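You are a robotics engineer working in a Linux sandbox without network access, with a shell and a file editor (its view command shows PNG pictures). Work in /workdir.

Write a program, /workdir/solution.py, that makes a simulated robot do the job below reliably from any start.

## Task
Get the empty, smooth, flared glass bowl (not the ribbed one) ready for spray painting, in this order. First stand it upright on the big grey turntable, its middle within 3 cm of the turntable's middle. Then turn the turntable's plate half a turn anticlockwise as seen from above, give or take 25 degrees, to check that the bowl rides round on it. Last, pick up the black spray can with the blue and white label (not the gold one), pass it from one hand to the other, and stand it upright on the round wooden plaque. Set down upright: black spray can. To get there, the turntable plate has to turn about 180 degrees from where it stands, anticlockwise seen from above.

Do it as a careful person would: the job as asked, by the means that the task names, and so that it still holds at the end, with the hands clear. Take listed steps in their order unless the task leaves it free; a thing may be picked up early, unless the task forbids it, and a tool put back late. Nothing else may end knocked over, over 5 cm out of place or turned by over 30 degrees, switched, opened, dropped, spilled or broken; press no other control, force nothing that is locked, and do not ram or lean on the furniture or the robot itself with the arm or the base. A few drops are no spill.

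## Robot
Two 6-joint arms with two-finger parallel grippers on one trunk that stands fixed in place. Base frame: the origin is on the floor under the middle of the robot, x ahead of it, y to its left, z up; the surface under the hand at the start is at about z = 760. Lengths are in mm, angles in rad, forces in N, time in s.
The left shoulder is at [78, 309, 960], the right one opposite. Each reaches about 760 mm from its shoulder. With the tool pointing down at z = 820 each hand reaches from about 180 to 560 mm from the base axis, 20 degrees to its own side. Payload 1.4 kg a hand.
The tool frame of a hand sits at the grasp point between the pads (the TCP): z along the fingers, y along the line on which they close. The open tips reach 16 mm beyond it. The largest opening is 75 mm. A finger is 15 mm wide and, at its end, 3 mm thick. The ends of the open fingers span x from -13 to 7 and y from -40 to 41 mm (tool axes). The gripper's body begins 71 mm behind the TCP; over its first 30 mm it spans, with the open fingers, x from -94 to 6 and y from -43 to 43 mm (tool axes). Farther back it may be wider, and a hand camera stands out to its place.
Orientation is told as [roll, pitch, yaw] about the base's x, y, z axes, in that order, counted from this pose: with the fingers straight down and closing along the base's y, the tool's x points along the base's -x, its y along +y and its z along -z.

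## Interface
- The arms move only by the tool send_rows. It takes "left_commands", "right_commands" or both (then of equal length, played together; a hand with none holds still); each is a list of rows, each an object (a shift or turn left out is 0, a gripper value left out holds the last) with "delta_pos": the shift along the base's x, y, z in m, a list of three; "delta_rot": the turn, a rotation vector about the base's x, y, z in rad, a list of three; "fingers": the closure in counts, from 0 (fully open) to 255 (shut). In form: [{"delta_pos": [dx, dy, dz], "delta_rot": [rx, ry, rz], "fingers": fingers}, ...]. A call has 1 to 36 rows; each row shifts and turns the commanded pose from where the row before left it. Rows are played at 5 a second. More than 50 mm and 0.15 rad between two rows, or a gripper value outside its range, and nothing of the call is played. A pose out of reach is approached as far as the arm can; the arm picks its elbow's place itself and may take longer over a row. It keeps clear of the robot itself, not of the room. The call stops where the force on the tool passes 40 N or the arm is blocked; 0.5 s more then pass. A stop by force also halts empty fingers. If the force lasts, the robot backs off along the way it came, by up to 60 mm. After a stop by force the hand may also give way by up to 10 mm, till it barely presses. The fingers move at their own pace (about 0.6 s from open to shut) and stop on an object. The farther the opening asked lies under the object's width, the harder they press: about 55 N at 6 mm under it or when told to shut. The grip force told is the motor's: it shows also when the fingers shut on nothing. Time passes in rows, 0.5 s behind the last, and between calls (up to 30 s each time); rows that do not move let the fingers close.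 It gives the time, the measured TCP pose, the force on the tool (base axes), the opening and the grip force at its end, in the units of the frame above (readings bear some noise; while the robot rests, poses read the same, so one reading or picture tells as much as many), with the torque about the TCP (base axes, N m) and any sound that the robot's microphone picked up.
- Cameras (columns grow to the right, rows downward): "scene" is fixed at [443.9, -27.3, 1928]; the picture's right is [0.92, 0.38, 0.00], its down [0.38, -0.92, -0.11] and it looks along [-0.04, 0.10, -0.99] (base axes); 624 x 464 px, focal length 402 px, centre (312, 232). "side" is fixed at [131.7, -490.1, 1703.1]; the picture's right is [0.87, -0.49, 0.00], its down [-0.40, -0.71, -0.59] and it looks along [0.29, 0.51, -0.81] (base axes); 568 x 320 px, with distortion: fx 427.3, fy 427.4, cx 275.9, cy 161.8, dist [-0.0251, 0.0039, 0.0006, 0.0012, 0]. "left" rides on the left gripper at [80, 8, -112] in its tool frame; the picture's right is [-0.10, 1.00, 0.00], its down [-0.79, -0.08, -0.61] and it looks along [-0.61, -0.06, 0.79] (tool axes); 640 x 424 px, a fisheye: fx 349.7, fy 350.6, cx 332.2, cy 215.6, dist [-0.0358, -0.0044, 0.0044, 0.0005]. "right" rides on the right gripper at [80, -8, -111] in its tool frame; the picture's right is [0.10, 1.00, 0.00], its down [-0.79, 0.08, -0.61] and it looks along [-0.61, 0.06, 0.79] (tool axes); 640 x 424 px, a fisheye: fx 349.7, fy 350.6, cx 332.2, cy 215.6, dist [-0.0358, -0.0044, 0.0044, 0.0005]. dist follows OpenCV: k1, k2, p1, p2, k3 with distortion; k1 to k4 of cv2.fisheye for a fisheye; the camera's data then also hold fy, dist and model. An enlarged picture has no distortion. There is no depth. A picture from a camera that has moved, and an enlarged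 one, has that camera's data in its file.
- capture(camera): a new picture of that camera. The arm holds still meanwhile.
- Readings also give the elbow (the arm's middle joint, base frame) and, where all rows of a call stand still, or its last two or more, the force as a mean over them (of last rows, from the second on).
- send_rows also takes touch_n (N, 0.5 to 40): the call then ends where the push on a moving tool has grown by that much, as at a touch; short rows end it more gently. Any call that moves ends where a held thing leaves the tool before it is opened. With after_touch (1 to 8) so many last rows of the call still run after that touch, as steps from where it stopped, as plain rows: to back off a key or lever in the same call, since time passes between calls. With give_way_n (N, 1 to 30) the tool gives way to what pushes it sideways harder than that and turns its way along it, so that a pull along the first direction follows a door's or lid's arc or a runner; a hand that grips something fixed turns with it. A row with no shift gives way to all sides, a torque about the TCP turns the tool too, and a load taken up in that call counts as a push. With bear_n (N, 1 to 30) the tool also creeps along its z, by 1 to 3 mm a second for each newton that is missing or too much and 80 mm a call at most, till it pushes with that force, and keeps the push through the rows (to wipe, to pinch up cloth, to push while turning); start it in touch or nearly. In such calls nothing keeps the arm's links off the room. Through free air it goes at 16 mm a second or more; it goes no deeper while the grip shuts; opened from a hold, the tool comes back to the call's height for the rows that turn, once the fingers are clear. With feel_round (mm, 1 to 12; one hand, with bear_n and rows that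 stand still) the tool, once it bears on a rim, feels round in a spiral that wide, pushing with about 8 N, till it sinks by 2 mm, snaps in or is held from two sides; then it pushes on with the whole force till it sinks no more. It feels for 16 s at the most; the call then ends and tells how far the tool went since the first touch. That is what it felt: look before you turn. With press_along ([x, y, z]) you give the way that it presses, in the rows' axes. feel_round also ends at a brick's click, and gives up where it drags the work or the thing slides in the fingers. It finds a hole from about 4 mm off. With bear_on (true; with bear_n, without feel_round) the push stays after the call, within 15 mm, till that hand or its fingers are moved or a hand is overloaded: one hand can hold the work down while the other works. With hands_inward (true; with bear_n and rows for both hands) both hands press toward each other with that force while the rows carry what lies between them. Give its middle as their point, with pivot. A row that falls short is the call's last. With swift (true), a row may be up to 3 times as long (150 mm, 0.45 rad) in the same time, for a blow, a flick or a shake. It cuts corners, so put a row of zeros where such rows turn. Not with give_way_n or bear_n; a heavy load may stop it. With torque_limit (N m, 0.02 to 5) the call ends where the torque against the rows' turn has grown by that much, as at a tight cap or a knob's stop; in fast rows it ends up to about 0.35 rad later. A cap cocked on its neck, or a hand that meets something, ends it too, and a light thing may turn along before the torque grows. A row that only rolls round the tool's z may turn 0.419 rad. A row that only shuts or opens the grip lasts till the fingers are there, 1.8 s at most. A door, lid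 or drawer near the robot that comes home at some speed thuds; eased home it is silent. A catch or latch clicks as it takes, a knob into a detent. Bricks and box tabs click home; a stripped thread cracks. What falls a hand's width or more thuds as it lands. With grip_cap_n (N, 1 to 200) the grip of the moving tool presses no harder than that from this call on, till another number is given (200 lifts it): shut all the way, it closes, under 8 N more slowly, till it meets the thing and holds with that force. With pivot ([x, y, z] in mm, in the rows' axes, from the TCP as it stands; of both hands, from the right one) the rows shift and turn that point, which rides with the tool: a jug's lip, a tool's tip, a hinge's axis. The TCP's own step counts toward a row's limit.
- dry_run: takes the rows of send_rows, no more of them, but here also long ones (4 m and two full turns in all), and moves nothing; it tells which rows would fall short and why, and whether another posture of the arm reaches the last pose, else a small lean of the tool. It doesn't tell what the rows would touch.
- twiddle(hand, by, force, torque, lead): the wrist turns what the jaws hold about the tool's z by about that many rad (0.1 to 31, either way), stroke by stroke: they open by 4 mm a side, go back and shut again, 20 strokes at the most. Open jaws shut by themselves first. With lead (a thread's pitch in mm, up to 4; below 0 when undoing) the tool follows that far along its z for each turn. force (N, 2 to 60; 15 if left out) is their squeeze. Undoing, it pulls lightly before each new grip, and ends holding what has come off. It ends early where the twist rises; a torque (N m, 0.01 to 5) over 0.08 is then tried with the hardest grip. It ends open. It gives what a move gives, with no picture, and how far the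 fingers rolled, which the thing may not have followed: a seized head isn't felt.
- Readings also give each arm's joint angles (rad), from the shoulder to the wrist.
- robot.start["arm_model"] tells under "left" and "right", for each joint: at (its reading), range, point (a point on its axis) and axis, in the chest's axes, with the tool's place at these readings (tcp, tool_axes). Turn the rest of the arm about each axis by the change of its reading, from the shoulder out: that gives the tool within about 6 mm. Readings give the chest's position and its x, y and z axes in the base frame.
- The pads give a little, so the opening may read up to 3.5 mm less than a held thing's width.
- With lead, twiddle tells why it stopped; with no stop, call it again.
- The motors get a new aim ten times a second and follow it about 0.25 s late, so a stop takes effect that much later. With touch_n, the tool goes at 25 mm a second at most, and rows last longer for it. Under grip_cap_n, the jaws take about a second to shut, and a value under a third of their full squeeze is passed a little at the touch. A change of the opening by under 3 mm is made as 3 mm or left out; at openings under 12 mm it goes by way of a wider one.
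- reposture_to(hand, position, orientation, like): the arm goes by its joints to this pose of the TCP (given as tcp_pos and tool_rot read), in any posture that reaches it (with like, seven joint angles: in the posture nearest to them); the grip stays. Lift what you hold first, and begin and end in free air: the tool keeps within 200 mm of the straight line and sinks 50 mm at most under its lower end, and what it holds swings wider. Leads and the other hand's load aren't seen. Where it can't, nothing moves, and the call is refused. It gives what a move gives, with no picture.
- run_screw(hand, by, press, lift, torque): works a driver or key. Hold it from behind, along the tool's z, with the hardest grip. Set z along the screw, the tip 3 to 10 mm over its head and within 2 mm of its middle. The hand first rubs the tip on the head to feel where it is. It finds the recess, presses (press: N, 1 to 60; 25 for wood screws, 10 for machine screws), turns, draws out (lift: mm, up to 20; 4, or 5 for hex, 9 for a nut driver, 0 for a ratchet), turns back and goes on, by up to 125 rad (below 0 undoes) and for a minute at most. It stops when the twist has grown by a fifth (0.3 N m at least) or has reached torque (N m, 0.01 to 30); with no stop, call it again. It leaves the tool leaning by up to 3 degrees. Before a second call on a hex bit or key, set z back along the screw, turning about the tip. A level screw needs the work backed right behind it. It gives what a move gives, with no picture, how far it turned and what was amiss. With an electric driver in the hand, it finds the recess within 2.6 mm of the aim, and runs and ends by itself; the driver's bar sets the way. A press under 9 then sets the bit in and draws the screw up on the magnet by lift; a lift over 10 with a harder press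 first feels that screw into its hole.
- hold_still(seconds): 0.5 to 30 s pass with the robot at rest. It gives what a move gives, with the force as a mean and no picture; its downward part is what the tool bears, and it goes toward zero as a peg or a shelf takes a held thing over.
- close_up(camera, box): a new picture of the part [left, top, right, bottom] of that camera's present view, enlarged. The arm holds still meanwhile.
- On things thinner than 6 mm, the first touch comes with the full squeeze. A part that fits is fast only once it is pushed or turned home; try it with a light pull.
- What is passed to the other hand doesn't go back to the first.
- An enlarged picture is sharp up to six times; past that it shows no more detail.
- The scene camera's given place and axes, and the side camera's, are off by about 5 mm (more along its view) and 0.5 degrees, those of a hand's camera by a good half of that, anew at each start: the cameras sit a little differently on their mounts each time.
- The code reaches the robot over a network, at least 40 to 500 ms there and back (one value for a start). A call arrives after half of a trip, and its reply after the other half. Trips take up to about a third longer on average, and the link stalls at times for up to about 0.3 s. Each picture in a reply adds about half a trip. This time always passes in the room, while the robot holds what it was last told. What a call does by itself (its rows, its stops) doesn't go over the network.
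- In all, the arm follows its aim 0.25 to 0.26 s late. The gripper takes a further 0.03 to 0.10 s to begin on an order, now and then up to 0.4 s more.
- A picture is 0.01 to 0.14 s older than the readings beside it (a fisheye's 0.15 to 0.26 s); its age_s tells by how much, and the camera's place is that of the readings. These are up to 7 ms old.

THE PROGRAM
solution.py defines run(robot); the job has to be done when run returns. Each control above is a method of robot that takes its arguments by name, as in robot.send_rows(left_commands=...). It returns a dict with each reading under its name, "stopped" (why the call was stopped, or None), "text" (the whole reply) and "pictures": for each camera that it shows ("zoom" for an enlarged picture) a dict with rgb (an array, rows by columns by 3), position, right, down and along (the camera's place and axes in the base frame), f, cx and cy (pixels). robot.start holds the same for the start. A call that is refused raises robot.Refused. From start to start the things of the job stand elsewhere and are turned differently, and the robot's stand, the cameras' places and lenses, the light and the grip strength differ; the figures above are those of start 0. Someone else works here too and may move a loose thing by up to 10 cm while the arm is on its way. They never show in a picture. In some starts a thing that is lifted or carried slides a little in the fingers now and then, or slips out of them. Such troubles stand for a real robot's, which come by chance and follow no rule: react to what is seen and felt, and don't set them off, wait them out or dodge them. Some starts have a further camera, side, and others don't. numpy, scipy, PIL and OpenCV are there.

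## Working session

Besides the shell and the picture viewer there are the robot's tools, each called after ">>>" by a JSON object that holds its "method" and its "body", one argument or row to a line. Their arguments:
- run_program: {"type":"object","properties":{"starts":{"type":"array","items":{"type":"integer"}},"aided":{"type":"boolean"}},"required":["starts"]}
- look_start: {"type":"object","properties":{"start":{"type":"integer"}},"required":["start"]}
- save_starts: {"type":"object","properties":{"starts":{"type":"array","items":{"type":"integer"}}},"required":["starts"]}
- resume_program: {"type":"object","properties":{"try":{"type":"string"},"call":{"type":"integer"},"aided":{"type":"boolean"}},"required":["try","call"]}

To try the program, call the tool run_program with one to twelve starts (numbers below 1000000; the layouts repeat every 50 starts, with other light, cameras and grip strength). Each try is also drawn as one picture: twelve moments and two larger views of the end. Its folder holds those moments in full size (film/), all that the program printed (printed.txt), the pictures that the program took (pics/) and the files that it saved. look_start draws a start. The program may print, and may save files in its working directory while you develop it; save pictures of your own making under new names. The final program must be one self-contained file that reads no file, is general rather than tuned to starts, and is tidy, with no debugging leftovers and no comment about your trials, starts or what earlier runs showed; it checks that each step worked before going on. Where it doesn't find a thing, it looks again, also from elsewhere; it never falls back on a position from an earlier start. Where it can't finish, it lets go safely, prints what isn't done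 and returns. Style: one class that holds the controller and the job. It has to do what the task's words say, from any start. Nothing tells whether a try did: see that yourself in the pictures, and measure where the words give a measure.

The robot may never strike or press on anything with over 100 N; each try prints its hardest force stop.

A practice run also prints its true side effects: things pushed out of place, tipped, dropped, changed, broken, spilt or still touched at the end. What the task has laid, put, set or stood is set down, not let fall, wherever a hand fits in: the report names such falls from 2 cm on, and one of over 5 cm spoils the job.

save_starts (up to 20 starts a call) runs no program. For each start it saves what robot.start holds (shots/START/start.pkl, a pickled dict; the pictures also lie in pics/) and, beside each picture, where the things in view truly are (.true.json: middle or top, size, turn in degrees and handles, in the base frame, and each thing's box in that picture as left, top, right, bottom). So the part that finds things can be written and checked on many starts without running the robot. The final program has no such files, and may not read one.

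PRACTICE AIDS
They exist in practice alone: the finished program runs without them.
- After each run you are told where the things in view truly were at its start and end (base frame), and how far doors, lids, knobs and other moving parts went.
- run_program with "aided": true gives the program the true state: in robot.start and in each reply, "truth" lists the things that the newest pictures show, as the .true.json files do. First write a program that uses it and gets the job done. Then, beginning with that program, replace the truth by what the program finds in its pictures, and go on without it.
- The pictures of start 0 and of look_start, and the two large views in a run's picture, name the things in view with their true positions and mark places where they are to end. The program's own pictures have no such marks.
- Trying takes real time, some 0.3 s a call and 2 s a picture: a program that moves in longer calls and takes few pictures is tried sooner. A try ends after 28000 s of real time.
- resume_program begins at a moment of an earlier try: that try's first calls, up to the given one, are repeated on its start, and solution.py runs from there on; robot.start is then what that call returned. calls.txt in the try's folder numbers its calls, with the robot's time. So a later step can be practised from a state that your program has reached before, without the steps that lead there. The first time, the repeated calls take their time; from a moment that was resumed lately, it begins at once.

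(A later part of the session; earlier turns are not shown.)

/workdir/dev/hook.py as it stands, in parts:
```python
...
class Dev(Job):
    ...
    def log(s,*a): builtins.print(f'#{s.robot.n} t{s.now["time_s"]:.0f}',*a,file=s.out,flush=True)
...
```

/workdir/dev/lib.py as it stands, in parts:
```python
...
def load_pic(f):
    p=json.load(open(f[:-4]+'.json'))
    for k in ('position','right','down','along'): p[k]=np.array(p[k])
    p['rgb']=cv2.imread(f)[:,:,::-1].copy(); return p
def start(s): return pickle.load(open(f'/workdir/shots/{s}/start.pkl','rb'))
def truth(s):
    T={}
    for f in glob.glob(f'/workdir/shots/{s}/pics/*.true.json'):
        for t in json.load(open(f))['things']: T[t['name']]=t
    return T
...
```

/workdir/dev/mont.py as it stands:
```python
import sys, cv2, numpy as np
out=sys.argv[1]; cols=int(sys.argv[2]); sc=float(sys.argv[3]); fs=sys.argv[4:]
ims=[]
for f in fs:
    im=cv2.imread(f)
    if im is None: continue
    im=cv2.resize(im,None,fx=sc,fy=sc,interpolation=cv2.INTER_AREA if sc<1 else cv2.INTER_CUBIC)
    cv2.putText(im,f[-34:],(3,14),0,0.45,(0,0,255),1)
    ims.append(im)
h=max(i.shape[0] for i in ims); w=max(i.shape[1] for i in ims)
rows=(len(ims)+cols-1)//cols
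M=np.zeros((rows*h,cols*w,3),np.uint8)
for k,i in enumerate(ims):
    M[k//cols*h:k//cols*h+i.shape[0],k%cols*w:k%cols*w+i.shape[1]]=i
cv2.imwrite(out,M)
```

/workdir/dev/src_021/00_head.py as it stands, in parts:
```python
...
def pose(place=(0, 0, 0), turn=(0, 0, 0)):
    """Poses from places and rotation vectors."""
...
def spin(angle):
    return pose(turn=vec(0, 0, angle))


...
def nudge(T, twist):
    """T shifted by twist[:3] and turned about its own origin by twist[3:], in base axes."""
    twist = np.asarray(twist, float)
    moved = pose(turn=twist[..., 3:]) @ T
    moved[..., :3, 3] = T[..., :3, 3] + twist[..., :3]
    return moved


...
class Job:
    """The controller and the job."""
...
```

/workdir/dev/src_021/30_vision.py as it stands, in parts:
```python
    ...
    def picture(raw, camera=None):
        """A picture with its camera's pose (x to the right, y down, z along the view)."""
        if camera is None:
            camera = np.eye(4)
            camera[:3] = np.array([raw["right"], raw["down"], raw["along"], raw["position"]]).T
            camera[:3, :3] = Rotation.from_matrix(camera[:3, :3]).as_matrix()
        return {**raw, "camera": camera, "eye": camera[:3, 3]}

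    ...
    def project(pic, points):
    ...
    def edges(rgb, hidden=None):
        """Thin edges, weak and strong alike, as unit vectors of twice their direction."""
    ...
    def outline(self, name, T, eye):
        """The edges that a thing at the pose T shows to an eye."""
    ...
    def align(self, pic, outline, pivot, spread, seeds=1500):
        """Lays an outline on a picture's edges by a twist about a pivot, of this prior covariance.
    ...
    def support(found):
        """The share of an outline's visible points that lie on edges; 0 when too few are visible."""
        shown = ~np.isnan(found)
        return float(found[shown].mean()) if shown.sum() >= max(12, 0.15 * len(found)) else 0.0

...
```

View /tmp/m.png

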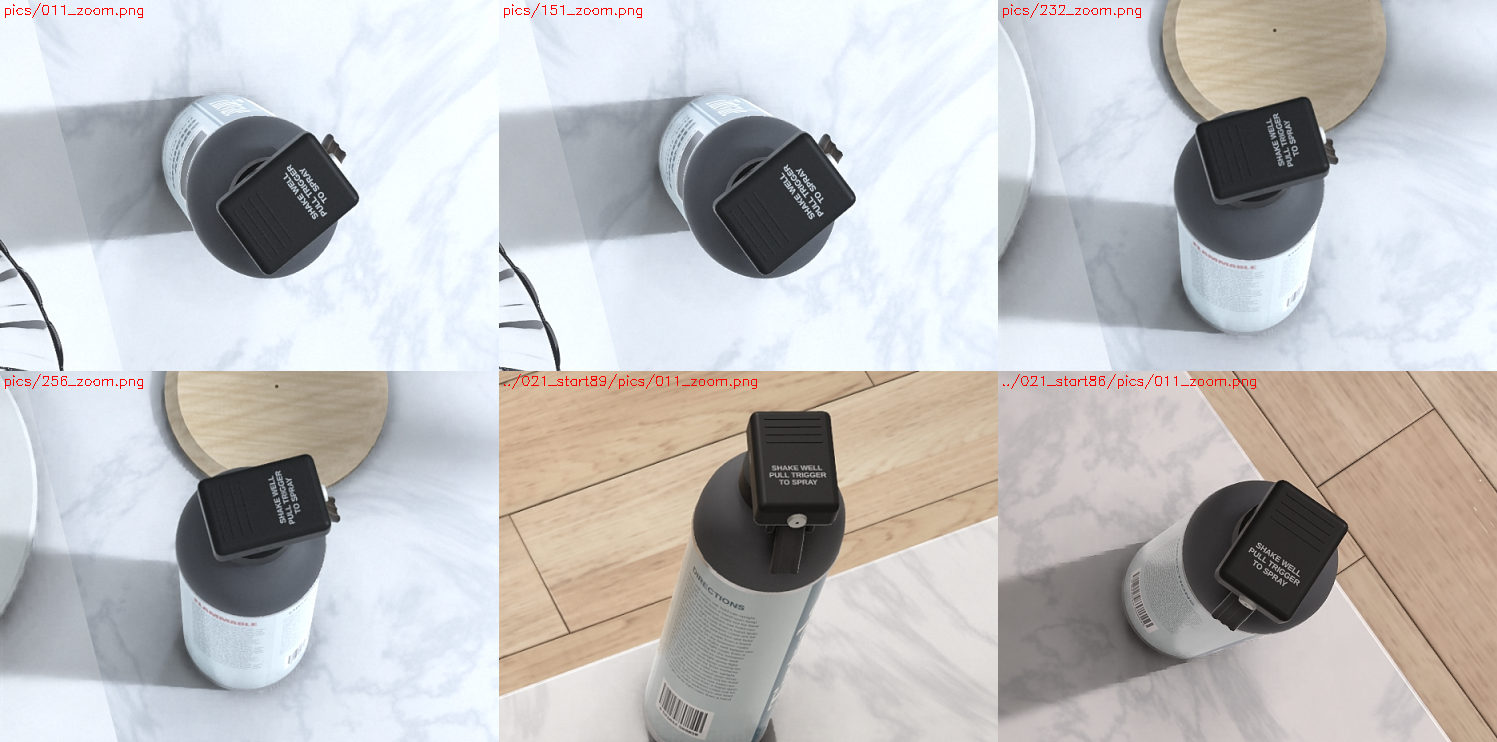

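View /tmp/m2.png

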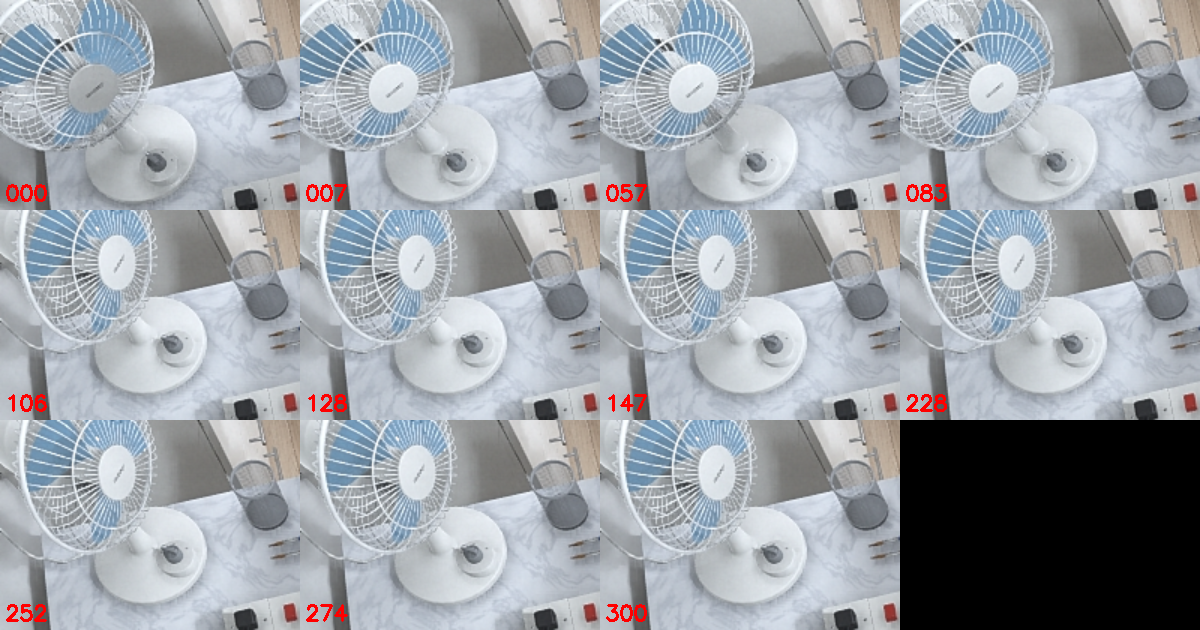

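```bash
cd /workdir/runs; sed -n '/^#7[0-9] /,/^#9[0-2] /p' 021_start88/log.txt | cut -c1-180 | head -50; cat ../dev/lib.py; ls 021_start88 | head; grep -h -o 'desk fan[a-z ]* turns from[^;]*' */report.txt 2>/dev/null | sort | uniq -c
```

```text
#70 t134 TURN 0.0 true None left 2
#70 t134 TURN_PLATE
#71 t140   r 5r f255 at [ 146. -533. 1104.] moved [-0.8  0.4  3. ] [-0.3  0.3 -0.1] B0.0/-0.5 F [-0.  0. -0.] w 0.0  
#72 t146   r 30r  at [ 423. -119.  857.] miss [-0.8 -0.1  1.6] [ 0.  -0.   0.2] B0.0/0.5 F [ 0. -0.  3.] w 0.0  
#73 t149   r 7r  at [ 444. -170.  819.] moved [ 20.9 -51.4 -37.7] [ -0.1   7.7 -30.5] B0.0/0.6 F [-2. -2.  2.] w 0.0  
#75 t150 SIGHT right plate sup 0.60 change [ 0.4 -0.6  2. ] [ 0.4 -0.4 -0. ] err [-4.3  5.2 13.6] [ 2.2 -3.1 -2.2] 
#76 t153   r 9r  at [ 442. -171.  791.] miss [-1.8 -1.3 -1.6] [-0.2  0.6  0.1] B0.0/1.2 F [ 0. -0.  4.] w 0.0  
#77 t155   r 8r  at [ 446. -169.  785.] miss [2.3 0.7 2.4] [ 0.1 -0.8 -0.1] B0.0/0.2 F [-2. -1.  4.] w 0.0  
#78 t157   r 5r  at [ 447. -168.  784.] miss [ 0.9  0.5 -0.9] [-0.  -0.2 -0.1] B-4.0/-4.3 F [-0. -0.  5.] w 0.0  
#79 t164   r 30r  at [ 466. -257.  791.] miss [ 3.2 -1.7  1.9] [ 0.1 -0.6 -0.4] B-4.0/-4.8 F [-2.  2.  5.] w 0.0  
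#80 t170   r 27r  at [ 531. -301.  800.] moved [ 64.6 -44.    8.2] [ 2.  -1.1 39.2] B-4.0/-4.6 F [-7.  5.  4.] w 0.0  
#81 t172   r 5r  at [ 532. -300.  800.] miss [0.9 0.5 0.9] [ 0.4 -0.   0.5] B0.0/-1.8 F [ 2. -1.  1.] w 0.0  
#82 t174   r 9r  at [ 528. -301.  825.] miss [-3.3  0.1 -9.3] [0.4 1.3 0.1] B0.0/-1.4 F [ 2. -2. -3.] w 0.0  
#83 t180   r 24r  at [ 145. -532. 1104.] miss [-1.5 -0.3  0.8] [-0.3 -0.2 -0.2] B0.0/-0.7 F [ 2. -1.  1.] w 0.0  {'the right forearm leant on something, up to 10 N': ''}
#83 t180 SURVEY
#85 t180 INSPECT plate sup 0.81 at [ 554.4 -184.6  786. ] 
#86 t180 INSPECT plaque sup 0.81 at [375.9  -9.2 760. ] 
#87 t180 INSPECT bowl sup 0.89 at [ 553.8 -187.6  786. ] 
#88 t180 INSPECT can sup 0.72 at [755.8 298.6 760. ] 
#89 t180 TURN 83.1 true None left 2
#89 t180 TURN_PLATE
#90 t185   r 5r f255 at [ 145. -532. 1104.] moved [-0.1  0.1 -0.2] [-0.   0.1 -0. ] B0.0/-0.7 F [ 2. -0.  2.] w 0.0  
import numpy as np, cv2, json, pickle, glob
from scipy.spatial.transform import Rotation as Rot
DOWN=np.diag([-1.,1.,-1.])
SIDE={'left':1.,'right':-1.}
def tool_R(rpy): return Rot.from_euler('xyz',rpy).as_matrix()@DOWN
def rpy_of(R): return Rot.from_matrix(R@DOWN).as_euler('xyz')
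def rv(v): return Rot.from_rotvec(v).as_matrix()
def unit(v): v=np.asarray(v,float); return v/np.linalg.norm(v,axis=-1,keepdims=True)
L1,L2A,L2B,L3,L4,OFF=264.,245.,60.,73.8,166.4,44.1
L2=np.hypot(L2A,L2B); A2=np.arctan2(L2B,L2A)
LO=np.array([-2.583,-1.536,0.035,-1.536,-1.536,-2.059]); HI=np.array([2.583,2.059,3.054,1.536,1.536,2.059])
def canon(hand,q):
    s=SIDE[hand]
    return np.array([-s*q[0],q[1],q[3],q[4],s*(q[5]-np.pi/2),-s*q[6]])
def uncanon(hand,c):
    s=SIDE[hand]
    return [-s*c[0],c[1],0.,c[2],c[3],s*c[4]+np.pi/2,-s*c[5]]
def fk(hand,c):
    c=np.asarray(c,float); y,a,b,w,t,r=np.moveaxis(c,-1,0)
    e=np.stack([np.cos(y),np.sin(y),0*y],-1); n=np.stack([-np.sin(y),np.cos(y),0*y],-1); up=np.array([0,0,1.])
    D=lambda an: np.sin(an)[...,None]*e+np.cos(an)[...,None]*up
    sh=np.array([60,300*SIDE[hand],960.])+20*e
    el=sh+L1*D(a); wr=el+L2*D(a+b-A2); d=D(a+b+w); C=wr+L3*d
    z=np.cos(t)[...,None]*d+np.sin(t)[...,None]*n
    x0=D(a+b+w+np.pi/2); y0=np.cross(z,x0)
    x=np.cos(r)[...,None]*x0+np.sin(r)[...,None]*y0
    R=np.stack([x,np.cross(z,x),z],-1)
    return C+L4*z+OFF*x,R,(sh,el,wr,C,x0,n)
def ik(hand,p,R):
    p=np.asarray(p,float); x=R[...,0]; z=R[...,2]
    C=p-L4*z-OFF*x-np.array([60,300*SIDE[hand],960.])
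    y=np.arctan2(C[...,1],C[...,0]); cy,sy=np.cos(y),np.sin(y)
    t=np.arcsin(np.clip(-sy*z[...,0]+cy*z[...,1],-1,1))
    pit=np.arctan2(cy*z[...,0]+sy*z[...,1],z[...,2])%(2*np.pi)
    u=np.hypot(C[...,0],C[...,1])-20-L3*np.sin(pit); v=C[...,2]-L3*np.cos(pit)
    d=np.hypot(u,v); k=(d*d-L1*L1-L2*L2)/(2*L1*L2); g=np.arccos(np.clip(k,-1,1))
    a=np.arctan2(u,v)-np.arctan2(L2*np.sin(g),L1+L2*np.cos(g)); b=g+A2
    x0=np.stack([np.cos(pit)*cy,np.cos(pit)*sy,-np.sin(pit)],-1); y0=np.cross(z,x0)
    r=np.arctan2((x*y0).sum(-1),(x*x0).sum(-1))
    c=np.stack([y,a,b,pit-a-b,t,r],-1)
    m=np.minimum(c-LO,HI-c).min(-1)
    return c,np.minimum(m,(L1+L2-d)/100)
def project(p,X):
    d=np.asarray(X,float)-p['position']; x,y,z=d@p['right'],d@p['down'],d@p['along']
    fy=p.get('fy',p['f'])
    if p.get('model')=='fisheye':
        r=np.hypot(x,y)+1e-9; th=np.arctan2(r,z); k=p['dist']; t2=th*th
        s=th*(1+t2*(k[0]+t2*(k[1]+t2*(k[2]+t2*k[3]))))/r; x,y=x*s,y*s
    else:
        x,y=x/z,y/z
        if 'dist' in p:
            k1,k2,p1,p2,k3=p['dist']; r2=x*x+y*y; s=1+r2*(k1+r2*(k2+r2*k3))
            x,y=x*s+2*p1*x*y+p2*(r2+2*x*x),y*s+p1*(r2+2*y*y)+2*p2*x*y
    return np.stack([p['cx']+p['f']*x,p['cy']+fy*y],-1)
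def rays(p,uv):
    uv=np.asarray(uv,float); K=np.array([[p['f'],0,p['cx']],[0,p.get('fy',p['f']),p['cy']],[0,0,1]])
    a=uv.reshape(-1,1,2)
    if p.get('model')=='fisheye': n=cv2.fisheye.undistortPoints(a,K,np.array(p['dist'],float))
    else: n=cv2.undistortPoints(a,K,np.array(p.get('dist',[0,0,0,0,0]),float))
    n=n.reshape(uv.shape)
    return unit(n[...,:1]*p['right']+n[...,1:]*p['down']+p['along'])
def on_plane(p,uv,z):
    d=rays(p,uv); return p['position']+d*((z-p['position'][2])/d[...,2])[...,None]
def load_pic(f):
    p=json.load(open(f[:-4]+'.json'))
    for k in ('position','right','down','along'): p[k]=np.array(p[k])
    p['rgb']=cv2.imread(f)[:,:,::-1].copy(); return p
def start(s): return pickle.load(open(f'/workdir/shots/{s}/start.pkl','rb'))
def truth(s):
    T={}
    for f in glob.glob(f'/workdir/shots/{s}/pics/*.true.json'):
        for t in json.load(open(f))['things']: T[t['name']]=t
    return T
def circle(c,r,n=90):
    a=np.arange(n)*2*np.pi/n
    return np.array(c,float)+r*np.stack([np.cos(a),np.sin(a),0*a],-1)
def dots(im,pic,X,col=(255,0,0),sc=1,rad=1):
    X=np.asarray(X,float).reshape(-1,3)
    X=X[unit(X-pic['position'])@pic['along']>0.2]
    for u,v in project(pic,X):
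        if abs(u)<5000 and abs(v)<5000: cv2.circle(im,(int(round((u*sc-.5)*16)),int(round((v*sc-.5)*16))),int(rad*16),col,-1,cv2.LINE_AA,4)
def mont(ims,cols,out):
    h=max(i.shape[0] for i in ims); w=max(i.shape[1] for i in ims); rows=(len(ims)+cols-1)//cols
    M=np.zeros((rows*h,cols*w,3),np.uint8)
    for k,i in enumerate(ims):
        if i.ndim==2: i=np.dstack([i]*3)
        M[k//cols*h:k//cols*h+i.shape[0],k%cols*w:k%cols*w+i.shape[1]]=i
    cv2.imwrite('/workdir/tmp/'+out,M[:,:,::-1])
def rect(pic,o,ex,ey,nx,ny,res):
    gx,gy=np.meshgrid((np.arange(nx)-(nx-1)/2)*res,(np.arange(ny)-(ny-1)/2)*res)
    X=np.array(o,float)+gx[...,None]*np.array(ex,float)+gy[...,None]*np.array(ey,float)
    uv=(project(pic,X)-.5).astype(np.float32)
    return cv2.remap(pic['rgb'],uv[...,0],uv[...,1],cv2.INTER_CUBIC)
def grid(im,res,step=10,gam=1):
    im=(255*(im/255.)**gam).astype(np.uint8); h,w=im.shape[:2]; ov=im.copy()
    for k in range(-40,41):
        x=int(round((w-1)/2+k*step/res)); y=int(round((h-1)/2+k*step/res)); c=(255,0,0) if k%5==0 else (0,200,0)
        cv2.line(ov,(x,0),(x,h),c,1); cv2.line(ov,(0,y),(w,y),c,1)
    return cv2.addWeighted(im,.75,ov,.25,0)
def hand_balls(gap):
    g=gap/2; B=[]
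    for s in (1,-1):
        for x,y,z,r in ((0,1.5,12,5),(-3,3,3,7),(-1,5,-9,7),(-14,5,-8,7),(-3,9,-24,10),(-18,9,-22,10),(-32,9,-24,9),(-6,15,-43,14),(-28,15,-42,14),(-52,14,-46,13),(-6,17,-58,14),(-32,17,-58,14),(-58,15,-60,14),(-84,13,-60,14)):
            B.append((x,s*(g+y),z,r))
    for x in (-8,-32,-56,-84):
        for y in (-33,-11,11,33): B.append((x,y,-76,15))
    B+=[(-84,0,-98,18),(-44,0,-105,32),(-44,0,-135,32),(-44,0,-165,33),(-44,0,-190,32),(5,0,-123,10),(30,0,-123,10),(55,0,-123,11),(88,0,-122,20)]
    return np.array(B,float)
def arm_balls(hand,c,gap=75.):
    p,R,(sh,el,wr,C,x0,n)=fk(hand,c); B=hand_balls(gap)
    X=p[...,None,:]+np.einsum('...ij,kj->...ki',R,B[:,:3])
    up=np.cross(wr-el,n)/L2
    pts=[C-62*x0,C-30*x0+.5*(wr-C),wr]+[el+t*(wr-el)+up*k for t,k in ((0,0),(.12,35),(.3,38),(.48,28),(.66,18),(.84,8))]+[sh+t*(el-sh) for t in (0,.2,.4,.6,.8)]
    rad=[44,42,46,48,46,38,36,36,38,46,38,36,36,38]
    return np.concatenate([X,np.stack(pts,-2)],-2),np.concatenate([B[:,3],rad])
def draw_balls(im,pic,X,r,col=(255,0,0)):
    for x,q in zip(X,r):
        d=(x-pic['position'])@pic['along']
        if d<30: continue
        u,v=project(pic,x); cv2.circle(im,(int(u),int(v)),int(q*pic['f']/d),col,1)
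def clearance(X,r,cyl):
    d=X[...,2]-760-r
    q=np.abs(X-[41.5,0,826.5])-[121.5,430,33.5]
    d=np.minimum(d,np.linalg.norm(np.maximum(q,0),axis=-1)-r)
    d=np.minimum(d,np.hypot(X[...,0],X[...,1])-40-r)
    for x,y,R,top in cyl:
        a=np.hypot(X[...,0]-x,X[...,1]-y)-R; b=X[...,2]-top
        d=np.minimum(d,np.hypot(np.maximum(a,0),np.maximum(b,0))+np.minimum(np.maximum(a,b),0)-r)
    return d.min(-1)
calls.txt
dump.pkl
film
film.png
log.txt
pics
printed.txt
solution.py
v013.jpg
v016.jpg
```

```bash
cd /workdir/dev; python3 - <<'EOF'
import lib,numpy as np,collections
from numpy import radians
rel=collections.defaultdict(list)
stands=collections.defaultdict(list)
for s in range(40):
    try: T=lib.truth(s)
    except Exception as e: print(s,e); continue
    tt=np.array(T['turntable']['top']); a=radians(T['turntable']['yaw']+90)
    stands[(*tt[:2].round(),T['turntable']['yaw'])].append(s)
    R=np.array([[np.cos(a),np.sin(a)],[-np.sin(a),np.cos(a)]])
    for n,t in T.items():
        if 'centre' in t: rel[n].append((*(R@(np.array(t['centre'][:2])-tt[:2])),t['centre'][2],*t.get('size',[0,0,0])[:3]))
for k,v in stands.items(): print([float(x) for x in k],v)
np.set_printoptions(precision=0,suppress=True,linewidth=200)
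for n,v in rel.items(): print(n,len(v),np.median(v,0),np.std(v,0)[:2])
EOF
```

```text
[678.0, -192.0, -90.0] [0, 1, 6, 20]
[578.0, -142.0, -90.0] [2, 10, 21]
[578.0, -242.0, -90.0] [3, 15]
[344.0, -544.0, -135.0] [4]
[556.0, -191.0, -135.0] [5, 13, 36, 38]
[528.0, -142.0, -90.0] [7, 11]
[628.0, -192.0, -90.0] [8, 23, 34]
[628.0, -242.0, -90.0] [9, 18, 25, 28, 31]
[273.0, -474.0, -135.0] [12]
[578.0, -192.0, -90.0] [14, 29, 32]
[728.0, -242.0, -90.0] [16]
[414.0, -332.0, -135.0] [17]
[678.0, -292.0, -90.0] [19]
[628.0, -142.0, -90.0] [22, 24, 26, 27, 30, 33, 37]
[728.0, -142.0, -90.0] [35]
[556.0, -262.0, -135.0] [39]
flared bowl 40 [ -2. 282. 807. 180. 180.  94.] [29. 34.]
turntable plate 40 [  0.   0. 782.   0.   0.   0.] [0. 0.]
black spray paint can 40 [-248.  376.  873.   66.   66.  228.] [62. 75.]
round wooden plaque 40 [-249.   62.  766.  120.  120.   12.] [43. 84.]
black can trigger 38 [-260.  353.  960.    0.    0.    0.] [69. 76.]
ribbed bowl 22 [ 10. 544. 804. 216. 216.  88.] [0. 0.]
bag of wooden balls 18 [ 18. 564. 776.   0.   0.   0.] [0. 0.]
sanding block 9 [ -83. -343.  775.  110.   62.   30.] [0. 0.]
painting turntable 5 [  0.   0. 768. 176. 176.  16.] [0. 0.]
outlet switch 9 [  44. -269.  798.    0.    0.    0.] [0. 0.]
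art brush 6 [ -48. -425.  764.  225.    9.   10.] [ 0. 17.]
glue gun plug 3 [ 122. -268.  801.   34.   36.   42.] [0. 0.]
loaded glue stick 2 [254. 127. 852.   0.   0.   0.] [0. 0.]
glue gun 2 [235. 145. 790. 161.  31. 117.] [0. 0.]
glue gun trigger 2 [237. 143. 798.   0.   0.   0.] [0. 0.]
sheet of paper 2 [211. 202. 762.   0.   0.   0.] [0. 0.]
wire stand 1 [217. 163. 775.   0.   0.   0.] [0. 0.]
glue gun cord 1 [276. -85. 771.   0.   0.   0.] [0. 0.]
```

```bash
cd /workdir/runs; grep -H -o -E "\{'[^}]*\}" 01[5-9]*/log.txt 02*/log.txt | sed 's/log.txt//' | cut -c1-170 | head -30; head -c 900 021_start88/calls.txt; echo; cat ../dev/replay.py
```

```text
015_start11/:{'stopped in row 10 (right hand)': 'the held thing left the tool; the commanded pose is now the measured one'}
015_start5/:{'heard': 'thud'}
016_start35/:{'right hand out of reach, approached as far as the arm can': 'row 5 (row 5: the arm would meet the other arm; short by 6.0 mm and 0.017 rad)'}
017_start22/:{'right hand out of reach, approached as far as the arm can': "row 1 (row 1: the arm can't take that pose from this posture; short by 0.0 mm and 0.052 rad)"}
017_start24/:{'stopped in row 8 (right hand)': 'the held thing left the tool; the commanded pose is now the measured one'}
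018_start36/:{'right hand out of reach, approached as far as the arm can': "row 10 (row 10: the arm would meet the robot's body; short by 4.0 mm and 0.017 rad)"}
019_start55/:{'stops so far': 1, 'stopped in row 7 (right hand)': 'the arm was blocked; the commanded pose is now the measured one'}
019_start55/:{'stops so far': 1}
019_start55/:{'stops so far': 1}
019_start55/:{'stops so far': 1}
019_start55/:{'stops so far': 1}
019_start55/:{'stops so far': 1}
019_start55/:{'stops so far': 1}
019_start55/:{'stops so far': 1}
019_start55/:{'stops so far': 1}
019_start55/:{'stops so far': 1}
019_start55/:{'stops so far': 1}
019_start55/:{'stops so far': 1}
019_start55/:{'right hand out of reach, approached as far as the arm can': "row 1 (row 1: the arm can't take that pose from this posture; short by 0.0 mm and 0.087 rad)",
019_start55/:{'stops so far': 1}
019_start55/:{'stops so far': 1}
019_start55/:{'stops so far': 1}
019_start55/:{'stops so far': 1}
019_start55/:{'stops so far': 1}
019_start55/:{'stops so far': 1}
019_start55/:{'stops so far': 1}
019_start55/:{'stops so far': 1}
019_start55/:{'stops so far': 1}
019_start55/:{'stops so far': 1}
019_start55/:{'stops so far': 1}
1 2.8 s send_rows
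2 8.1 s send_rows
3 10.6 s send_rows
4 15.7 s send_rows
5 15.9 s capture
6 16.6 s close_up
7 17.3 s close_up
8 17.9 s close_up
9 18.6 s close_up
10 19.7 s close_up
11 27.6 s send_rows
12 28.5 s send_rows
13 28.8 s capture
14 36.6 s send_rows
15 37.5 s send_rows
16 37.8 s capture
17 44.9 s send_rows
18 51.0 s send_rows
19 51.9 s send_rows
20 52.1 s capture
21 55.6 s send_rows
22 56.5 s send_rows
23 56.7 s capture
24 62.8 s send_rows
25 64.9 s send_rows
26 71.9 s send_rows
27 72.9 s send_rows
28 73.1 s capture
29 74.6 s send_rows
30 77.2 s send_rows
31 78.1 s send_rows
32 78.3 s capture
33 81.7 s send_rows
34 82.6 s send_rows
35 82.8 s capture
36 85.3 s send_rows
37 87.5 s send_rows
38 90.4 s send_rows
39 92.0 s send_rows
40 93.5 s send_rows
41 94.5 s send_rows
42 94.7 s capture
43 96.4 s send_rows
44 96.6 s capture
45 97.0 s close_up
46 100.8 s send_rows
47 101.8 s send_
import sys,glob,pickle,numpy as np,time
exec(''.join(open(f).read() for f in sorted(glob.glob('/workdir/dev/src/*.py'))))
np.set_printoptions(precision=1,suppress=True,linewidth=200)
class R: pass
def state(run,n):
    D=pickle.load(open(f'/workdir/runs/{run}/dump.pkl','rb'))
    d=[d for d in D if d[0]<=n][-1]
    _,hand,now,pic,things,held,mount,sightings,truth=d
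    r=R(); r.start=now; j=Job(r); j.things=dict(things); j.held=dict(held); j.mount=mount; j.sightings=sightings
    return j,hand,pic,truth
```

```bash
cd /workdir/runs; grep -B7 -A6 'held back' 021_start80/log.txt | cut -c1-190; echo; grep -B14 -A26 'SAY Setback' 021_start85/log.txt | cut -c1-190
```

```text
#155 t311 LOAD left can sup 0.83 change [0.7 0.5 0.1] [ 0.1 -0.3  0.6] 
#156 t314   l 9r  at [ 393.  104. 1005.] miss [-2.8  0.8 -0.6] [ 0.2  0.4 -0.1] B5.5/7.3 F [-5.  4. -7.] w 37.7  
#158 t315 LOAD left can sup 0.90 change [-0.4  0.   0.1] [-0.   0.1  0.2] 
#158 t315 TAKE right can [  6.1   3.5 125. ]z[ 8.1  4.7 -3.4]
#159 t318   r 5r f0 at [ 144. -538. 1116.] moved [-0.4  0.   0.7] [-0.1 -0.1 -0.3] B0.0/-0.2 F [ 0. -0. -2.] w 75.0  
#160 t326   r 30r  at [ 411. -174. 1132.] miss [ 0.2 -0.5 -2.6] [0.  0.3 0.1] B0.0/0.5 F [-0. -1. -0.] w 75.0  
#161 t329   r 19r  at [ 316.   42. 1123.] moved [-95.4 215.5  -9.6] [-32.3  -6.9  46.3] B0.0/24.9 F [ 0. -6. -3.] w 75.0  {'right hand out of reach, approached as far as the arm can': 'row 1
#161 t329 SAY Setback: the right arm is held back.
#162 t330   r 30r  at [ 316.   42. 1123.] miss [-16.  477.3 -16.2] [-105.5   31.   121.3] B0.0/-48.5 F [ 0. -3. -2.] w 75.0  {'right hand out of reach, approached as far as the arm can': 'ro
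#163 t331   r 13r  at [ 296.   23. 1122.] moved [-19.6 -19.3  -1.1] [ 3.6 -2.9 -8.2] B0.0/-69.8 F [ 1. -2. -2.] w 75.0  {'right hand out of reach, approached as far as the arm can': 'row 2 (
#163 t331 SAY Setback: the right arm is held back.
#164 t338   r 30r  at [ 254. -504. 1112.] miss [ 0.4  0.3 -2. ] [0.4 0.5 0.6] B0.0/0.6 F [ 3. -0.  3.] w 75.0  
#165 t341   r 10r  at [ 144. -537. 1113.] moved [-110.2  -32.6    0.4] [  8.  -21.8 -44.9] B0.0/0.8 F [ 1. -1.  2.] w 75.0  
#165 t341 LIFT left
#166 t343   l 5r  at [ 393.  102. 1006.] miss [0.1 0.  0. ] [0. 0. 0.] B5.5/6.8 F [-4.  2. -6.] w 37.7  
#168 t344 LOAD left can sup 0.90 change [ 0.1 -0.2  0. ] [-0.1 -0.  -0.1] 
#168 t344 BRING left [385.2  86.8 760. ]z[ 0.  0. 10.]

#179 t343   l 23r  at [ 410.  250. 1039.] miss [-1.4  0.2 -0.8] [0.1 0.2 0. ] B0.0/-0.0 F [-5.  1. -3.] w 75.0  
#181 t344 SIGHT left can sup 0.84 change [ 0.5 -0.7  5.5] [0.2 0.2 0.2] err [-3.9 -3.4 -0. ] [ 0.8  2.8 -4.4] 
#182 t345   l 1r  at [ 411.  250. 1032.] miss [ 0.6 -0.1 -2.4] [-0.   0.4 -0.1] B0.0/1.2 F [ 5. -1.  3.] w 75.0  
#183 t347   l 8r  at [ 416.  245. 1012.] miss [-0.9  0.6  0.2] [0.2 0.3 0. ] B0.0/1.0 F [-1.  1.  1.] w 75.0  
#185 t348 SIGHT left can sup 0.83 change [-0.6  0.8 -1.1] [-0.3 -0.4 -0. ] err [-4.8 -2.3 -1.3] [ 0.5  2.3 -4.4] 
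#186 t351   l 10r  at [426. 234. 979.] miss [-0.7  0.3 -0.3] [ 0.  -0.1 -0.3] B0.0/0.2 F [-0.  0.  2.] w 75.0  
#188 t352 SIGHT left can sup 0.82 change [ 0.5 -0.4 -0.4] [-0.1 -0.   0.1] err [-4.6 -2.1 -2.1] [ 0.5  2.1 -4.3] 
#189 t354   l 5r f255 at [426. 234. 979.] moved [ 0.1 -0.2  0. ] [-0.1 -0.2  0.4] B0.0/-0.2 F [2. 0. 4.] w 37.6  
#189 t354 LIFT left
#190 t356   l 5r  at [426. 233. 980.] miss [ 0.4 -0.7  0.7] [0.1 0.  0.1] B5.5/5.6 F [-5.  1. -4.] w 37.6  
#191 t358   l 10r  at [ 426.  234. 1007.] miss [ 0.7 -0.1 -2. ] [ 0.  -0.3 -0.1] B5.5/3.3 F [-4.  0. -8.] w 37.6  
#193 t359 LOAD left can sup 0.86 change [0.5 1.1 0. ] [ 0.4 -0.2  0.4] 
#193 t359 BRING left [423.1 230.4 760. ]z[ 0.  0. 10.]
#194 t363   l 16r  at [ 435.  229. 1021.] miss [ 8.  -1.4 11.7] [-0.6 -3.1 -0.8] B0.0/0.3 F [-0.  1. -2.] w 0.0 the left arm was stopped: stopped in row 15 (left hand): the held thing left t
#194 t363 SAY Setback: the left arm was stopped: stopped in row 15 (left hand): the held thing left the tool; the commanded pose is now the measured one.
#195 t365   l 5r f0 at [ 435.  230. 1021.] moved [ 0.1  0.9 -0.2] [-0.1  0.1  0.1] B0.0/0.2 F [0. 0. 1.] w 75.0  
#196 t367   l 5r  at [ 435.  230. 1021.] miss [0. 0. 0.] [0. 0. 0.] B0.0/0.2 F [ 0. -1.  0.] w 75.0  
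#197 t370   l 12r  at [ 412.  234. 1074.] miss [ 0.7 -0.3 -1.2] [ 0.1  0.6 -0. ] B0.0/1.0 F [ 0. -0. -2.] w 75.0  
#198 t374   l 20r  at [ 140.  546. 1115.] miss [ 1.2 -1.7  0.1] [ 0.3 -0.1 -0.1] B0.0/0.1 F [ 3.  1. -0.] w 75.0  
#198 t374 SURVEY
#200 t374 INSPECT plate sup 0.82 at [ 720.  -144.7  786. ] 
#201 t374 INSPECT plaque sup 0.79 at [ 512.4 -178.1  760. ] 
#202 t374 INSPECT bowl sup 0.94 at [ 725.7 -143.6  786. ] 
#203 t374 INSPECT can sup 0.49 at [424.5 228.9 760. ] 
#204 t374 INSPECT can sup 0.79 at [424.4 228.9 760. ] 
#205 t374 INSPECT can sup 0.32 at [699.8 353.7 760. ] 
#206 t374 TURN 182.8 true None left 1
#206 t374 MOVE_CAN
#206 t374 TAKE left can [  2.8   0.  218. ]z[-3.4  0.  -9.4]
#207 t386   l 20r  at [ 407.  240. 1036.] miss [-0.7  1.  -0.9] [-0.1  0.   0.1] B0.0/0.4 F [-1.  1. -0.] w 75.0  
#209 t386 SIGHT left can sup 0.80 change [-0.4 -0.8  1. ] [ 0.1  0.2 -0. ] err [-6.  -2.6 -1.2] [ 1.2  3.1 -4.4] 
#210 t389   l 9r  at [ 418.  235. 1015.] miss [ 1.4 -1.   1.9] [-0. -0.  0.] B0.0/0.9 F [1. 1. 2.] w 75.0  
#212 t390 SIGHT left can sup 0.79 change [ 0.4 -0.3 -0. ] [ 0.   0.2 -0. ] err [-5.8 -2.5 -1.5] [ 1.2  3.2 -4.4] 
#213 t392   l 1r  at [ 417.  237. 1011.] miss [ 0.7  0.6 -2.5] [-0.   0.1  0.2] B0.0/0.7 F [ 5. -1.  2.] w 75.0  
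#214 t392   l 1r  at [ 415.  235. 1012.] miss [-0.8 -1.3 -1.9] [ 0.   0.4 -0.1] B0.0/0.4 F [-1.  2. -2.] w 75.0  
#215 t395   l 10r  at [428. 232. 984.] miss [ 0.4 -0.3  3.8] [-0. -0.  0.] B0.0/1.5 F [-0.  1.  1.] w 75.0  
#217 t396 SIGHT left can sup 0.80 change [-0.3  0.2 -0.5] [-0.1 -0.2 -0.1] err [-6.5 -1.9 -2.5] [ 1.2  2.9 -4.5] 
#218 t397   l 1r  at [428. 231. 978.] miss [-0.2 -0.5 -3. ] [ 0.2  0.1 -0.2] B0.0/0.6 F [-0.  1.  2.] w 75.0  
#219 t398   l 1r  at [427. 232. 980.] miss [-0.9  0.2 -0.2] [0.  0.3 0.2] B0.0/1.3 F [-2.  1. -3.] w 75.0  
#220 t400   l 5r f255 at [428. 231. 981.] moved [ 0.9 -0.6  0.4] [-0.4 -0.1 -0.1] B0.0/0.9 F [-0.  0.  0.] w 37.6  
#220 t400 LIFT left
```

```bash
cd /workdir/runs; grep -H -o -E "\{'[^}]*\}" 01[6-9]*/log.txt 02*/log.txt | sed 's/log.txt//; s/.stops so far.: [0-9],* *//' | grep -v ':{}' | cut -c1-260 | tail -22; grep -l leant */log.txt; grep '^#16[123] .*   r' 021_start80/log.txt | cut -c130-700
```

```text
016_start35/:{'right hand out of reach, approached as far as the arm can': 'row 5 (row 5: the arm would meet the other arm; short by 6.0 mm and 0.017 rad)'}
017_start22/:{'right hand out of reach, approached as far as the arm can': "row 1 (row 1: the arm can't take that pose from this posture; short by 0.0 mm and 0.052 rad)"}
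017_start24/:{'stopped in row 8 (right hand)': 'the held thing left the tool; the commanded pose is now the measured one'}
018_start36/:{'right hand out of reach, approached as far as the arm can': "row 10 (row 10: the arm would meet the robot's body; short by 4.0 mm and 0.017 rad)"}
019_start55/:{'stopped in row 7 (right hand)': 'the arm was blocked; the commanded pose is now the measured one'}
019_start55/:{'right hand out of reach, approached as far as the arm can': "row 1 (row 1: the arm can't take that pose from this posture; short by 0.0 mm and 0.087 rad)", }
020_start72/:{'stopped in row 11 (right hand)': 'the arm was blocked; the commanded pose is now the measured one'}
021_start80/:{'right hand out of reach, approached as far as the arm can': 'row 10 (row 10: the arm would meet the other arm; short by 15.0 mm and 0.07 rad)'}
021_start80/:{'right hand out of reach, approached as far as the arm can': 'row 1 (row 1: the arm would meet the other arm; short by 6.0 mm and 0.052 rad)'}
021_start80/:{'right hand out of reach, approached as far as the arm can': 'row 2 (row 2: joint 4 at its end (1 is at the shoulder); short by 10.0 mm and 0.07 rad)'}
021_start85/:{'stopped in row 15 (left hand)': 'the held thing left the tool; the commanded pose is now the measured one'}
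021_start88/:{'the right forearm leant on something, up to 10 N': ''}
021_start88/log.txt
 hand out of reach, approached as far as the arm can': 'row 10 (row 10: the arm would meet the other arm; short by 15.0 mm and 0.07 rad)'}
ght hand out of reach, approached as far as the arm can': 'row 1 (row 1: the arm would meet the other arm; short by 6.0 mm and 0.052 rad)'}
and out of reach, approached as far as the arm can': 'row 2 (row 2: joint 4 at its end (1 is at the shoulder); short by 10.0 mm and 0.07 rad)'}
```

```bash
cd /workdir/runs/021_start80; ls film; ls pics | grep png | tail -32 | tr '\n' ' '; cd ../021_start89; python3 ../../dev/mont.py /tmp/m.png 3 0.66 v157.jpg v162.jpg v166.jpg; grep -E 'INSPECT can|TAKE' log.txt
```

```text
00_0s.png
01_25s.png
02_68s.png
03_92s.png
04_111s.png
05_143s.png
06_190s.png
07_235s.png
08_288s.png
09_362s.png
10_457s.png
11_489s.png
186_left.png 189_left.png 201_left.png 204_left.png 214_scene.png 215_zoom.png 216_zoom.png 217_zoom.png 218_zoom.png 219_zoom.png 222_left.png 225_left.png 229_left.png 234_left.png 238_left.png 243_right.png 248_right.png 251_right.png 262_right.png 263_scene.png 264_zoom.png 267_right.png 270_right.png 271_scene.png 272_zoom.png 274_right.png 286_scene.png 287_zoom.png 288_zoom.png 289_zoom.png 290_zoom.png 291_zoom.png #9 t16 INSPECT can sup 0.63 at [571.7 245.1 760. ] 
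#10 t16 INSPECT can sup 0.19 at [881.8  38.8 760. ] 
#26 t65 TAKE right bowl [-64.4 -46.4  81. ]z[ 5.3  3.1 -7.9]
#75 t140 INSPECT can sup 0.58 at [572.  246.7 760. ] 
#93 t180 INSPECT can sup 0.64 at [571.7 245.  760. ] 
#112 t226 INSPECT can sup 0.63 at [571.7 245.3 760. ] 
#129 t256 INSPECT can sup 0.58 at [572.  246.7 760. ] 
#130 t256 TAKE left can [  1.8   6.8 125. ]z[ 2.4  9.1 -3.4]
#152 t294 TAKE right can [  0.5   0.  216. ]z[-9.8  0.  -1.7]
#192 t362 INSPECT can sup 0.73 at [525.9 129.7 760. ] 
#193 t362 TAKE left can [ -7.   0. 125.]z[-9.4  0.  -3.4]
#213 t395 TAKE right can [ -1.    0.  216.2]z[ 9.4  0.  -3.4]
#260 t468 INSPECT can sup 0.77 at [396.2  -9.7 772. ] 
```

View /tmp/m.png

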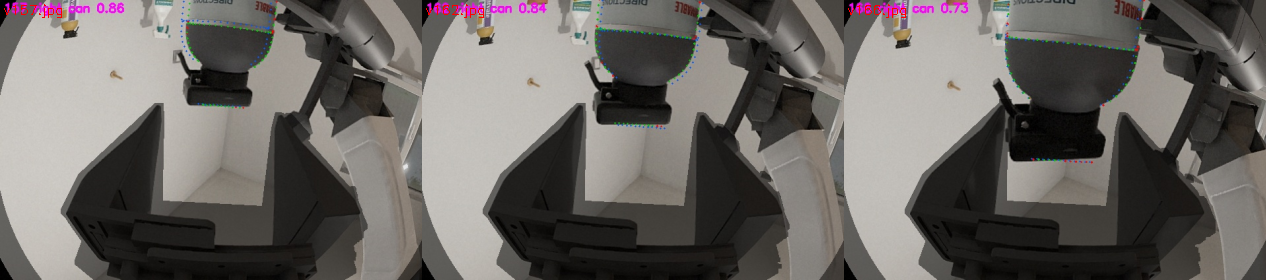

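```bash
cd /workdir/dev; cat > t30.py <<'EOF'
"""collect (zoom picture, true can pose) pairs"""
import sys,glob,pickle,re,json,os,numpy as np,lib
out=[]
for run in sorted(glob.glob('/workdir/runs/0[12]*')):
    n=int(os.path.basename(run)[:3]); s=int(run.split('start')[1])
    if n<13 or s%50>=40 or not os.path.exists(run+'/log.txt'): continue
    L=open(run+'/log.txt').read()
    T=lib.truth(s%50)['black spray paint can']
    # first survey: true pose = start pose
    for f in sorted(glob.glob(run+'/pics/0[0-2]*_zoom.json')):
        p=lib.load_pic(f[:-5]+'.png'); uv=lib.project(p,[*T['centre'][:2],895]); h,w=p['rgb'].shape[:2]
        if abs(uv[0]/w-.5)<.2 and abs(uv[1]/h-.5)<.2: out.append((f[:-5]+'.png',T['centre'][:2],T['yaw'],760)); break
    # last survey of aided runs
    m=re.findall(r'INSPECT can sup ([\d.]+) at \[\s*(\S+)\s+(\S+)\s+(\S+)\s*\] \| vs true \[\s*(\S+)\s+(\S+)\s+\S+\s*\] tilt \S+ z\S+ dyaw (-?\d+)',L)
    if m and n>=19: print(os.path.basename(run),[(a[0],a[-1]) for a in m if abs(float(a[4]))<20 and abs(float(a[5]))<20])
pickle.dump(out,open('/workdir/tmp/zooms.pkl','wb')); print(len(out))
EOF
python3 t30.py | cut -c1-170; ls ../runs/020_start77/pics | tail -4
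```

```text
019_start36 [('0.74', '-0'), ('0.75', '-0'), ('0.75', '-0'), ('0.75', '-0'), ('0.75', '-0'), ('0.84', '-0')]
019_start55 [('0.64', '2'), ('0.65', '1'), ('0.67', '1'), ('0.64', '0'), ('0.67', '1'), ('0.78', '-0')]
019_start57 [('0.83', '-0'), ('0.81', '0'), ('0.81', '0'), ('0.82', '0'), ('0.85', '0')]
019_start58 [('0.77', '-0'), ('0.76', '-1'), ('0.77', '-1'), ('0.76', '-1'), ('0.76', '-1'), ('0.85', '0')]
019_start59 [('0.74', '-1'), ('0.74', '-0'), ('0.74', '-1'), ('0.74', '-1'), ('0.74', '-0'), ('0.67', '1')]
019_start60 [('0.81', '1'), ('0.81', '1'), ('0.82', '1'), ('0.81', '1'), ('0.82', '1'), ('0.80', '2')]
019_start61 [('0.67', '1'), ('0.71', '1'), ('0.74', '2'), ('0.69', '1'), ('0.70', '1'), ('0.68', '1')]
019_start62 [('0.72', '-94'), ('0.78', '-0'), ('0.80', '-1'), ('0.78', '-0'), ('0.70', '-0')]
019_start63 [('0.84', '-0'), ('0.84', '0'), ('0.84', '0'), ('0.84', '-0'), ('0.82', '0'), ('0.66', '0')]
019_start64 [('0.82', '0'), ('0.83', '0'), ('0.83', '0'), ('0.83', '0'), ('0.84', '0'), ('0.87', '-0')]
019_start65 [('0.72', '2'), ('0.72', '2'), ('0.71', '2'), ('0.71', '2'), ('0.75', '-1')]
019_start66 [('0.78', '-1'), ('0.79', '-0'), ('0.79', '-0'), ('0.79', '-0'), ('0.79', '-0'), ('0.79', '-0'), ('0.72', '1')]
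020_start60 [('0.81', '1'), ('0.82', '1'), ('0.80', '1'), ('0.82', '1'), ('0.80', '1'), ('0.77', '2')]
020_start67 [('0.66', '0'), ('0.66', '0'), ('0.67', '0'), ('0.66', '0'), ('0.67', '0'), ('0.68', '-0')]
020_start68 [('0.84', '-1'), ('0.83', '-1'), ('0.83', '-1'), ('0.84', '-0'), ('0.83', '-1'), ('0.85', '-0')]
020_start69 [('0.69', '-0'), ('0.67', '-1'), ('0.68', '-0'), ('0.70', '-1'), ('0.68', '-0'), ('0.65', '0')]
020_start70 [('0.55', '-0'), ('0.58', '0'), ('0.59', '-0'), ('0.60', '-0'), ('0.59', '0'), ('0.74', '-1')]
020_start71 [('0.72', '-1'), ('0.71', '-1'), ('0.72', '-1'), ('0.72', '-1'), ('0.74', '-1')]
020_start72 [('0.66', '-0'), ('0.66', '0'), ('0.68', '0'), ('0.68', '-0'), ('0.68', '-0'), ('0.66', '0'), ('0.60', '-89')]
020_start73 [('0.77', '-0'), ('0.79', '0'), ('0.79', '0'), ('0.79', '0'), ('0.81', '0'), ('0.82', '0')]
020_start74 [('0.75', '-1'), ('0.76', '-1'), ('0.76', '-1'), ('0.76', '-1'), ('0.76', '-1'), ('0.84', '-1')]
020_start75 [('0.82', '-0'), ('0.79', '-0'), ('0.81', '-0'), ('0.81', '-0'), ('0.81', '-0'), ('0.81', '-0'), ('0.74', '-1')]
020_start76 [('0.84', '-1'), ('0.86', '-1'), ('0.85', '-1'), ('0.85', '-1'), ('0.86', '-1'), ('0.81', '-1')]
020_start77 [('0.83', '1'), ('0.82', '0'), ('0.82', '0'), ('0.82', '1'), ('0.81', '1'), ('0.64', '1')]
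76
245_zoom.json
245_zoom.png
246_zoom.json
246_zoom.png
```

```bash
cd /workdir/dev; cat > t30.py <<'EOF'
"""collect can zooms: (file, place as fitted, true yaw or None)"""
import sys,glob,pickle,re,json,os,numpy as np,lib
out=[]
for run in sorted(glob.glob('/workdir/runs/0[12]*')):
    n=int(os.path.basename(run)[:3]); s=int(run.split('start')[1])
    if n<16 or not os.path.exists(run+'/log.txt'): continue
    L=open(run+'/log.txt').read()
    T=lib.truth(s%50)['black spray paint can']
    calls=[int(l.split()[0]) for l in open(run+'/calls.txt') if 'close_up' in l]
    zooms=sorted(glob.glob(run+'/pics/*_zoom.png'))
    if len(calls)!=len(zooms): print(run,len(calls),len(zooms)); continue
    Z=dict(zip(calls,zooms)); seen=[]
    first=int(re.search(r'#(\d+) t\d+ MOVE_CAN',L).group(1))
    for c,sup,x,y,z in re.findall(r'#(\d+) t\d+ INSPECT can sup ([\d.]+) at \[\s*(\S+)\s+(\S+)\s+([\d.]+)\s*\]',L):
        p=np.array([x,y,z],float)
        if float(sup)<0.45 or any(np.linalg.norm(p-q)<8 for q in seen): continue
        seen.append(p)
        out.append((Z[int(c)],p,T['yaw'] if int(c)<=first and np.linalg.norm(p[:2]-T['centre'][:2])<20 else None))
pickle.dump(out,open('/workdir/tmp/zooms.pkl','wb')); print(len(out),sum(o[2] is not None for o in out))
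EOF
python3 t30.py; cat > t31.py <<'EOF'
from replay import *
import lib,json
Z=pickle.load(open('/workdir/tmp/zooms.pkl','rb'))
r=R(); r.start=lib.start(0); j=Job(r)
out=[]
for f,p,yaw in Z:
    raw=lib.load_pic(f); pic=j.picture(raw); pic['hidden']=np.zeros(pic['rgb'].shape[:2],bool); pic['edges']=j.edges(pic['rgb'])
    T0=pose(p+np.r_[j.rng.normal(size=2)*3,0]); fits=[]
    for turn in np.arange(12)*pi/6:
        T=T0@spin(turn); spread=np.diag([6,6,0.01,1e-4,1e-4,0.2])**2
        tw,_,found=j.align(pic,j.outline('can',T,pic['eye']),T[:3,3],spread,500); fits.append((j.support(found),nudge(T,tw)))
    out.append((f,p,yaw,fits))
pickle.dump(out,open('/workdir/tmp/zoomfits.pkl','wb'))
EOF
time python3 t31.py
```

```text
141 68
real	1m29.752s
user	1m28.718s
sys	0m1.175s
```

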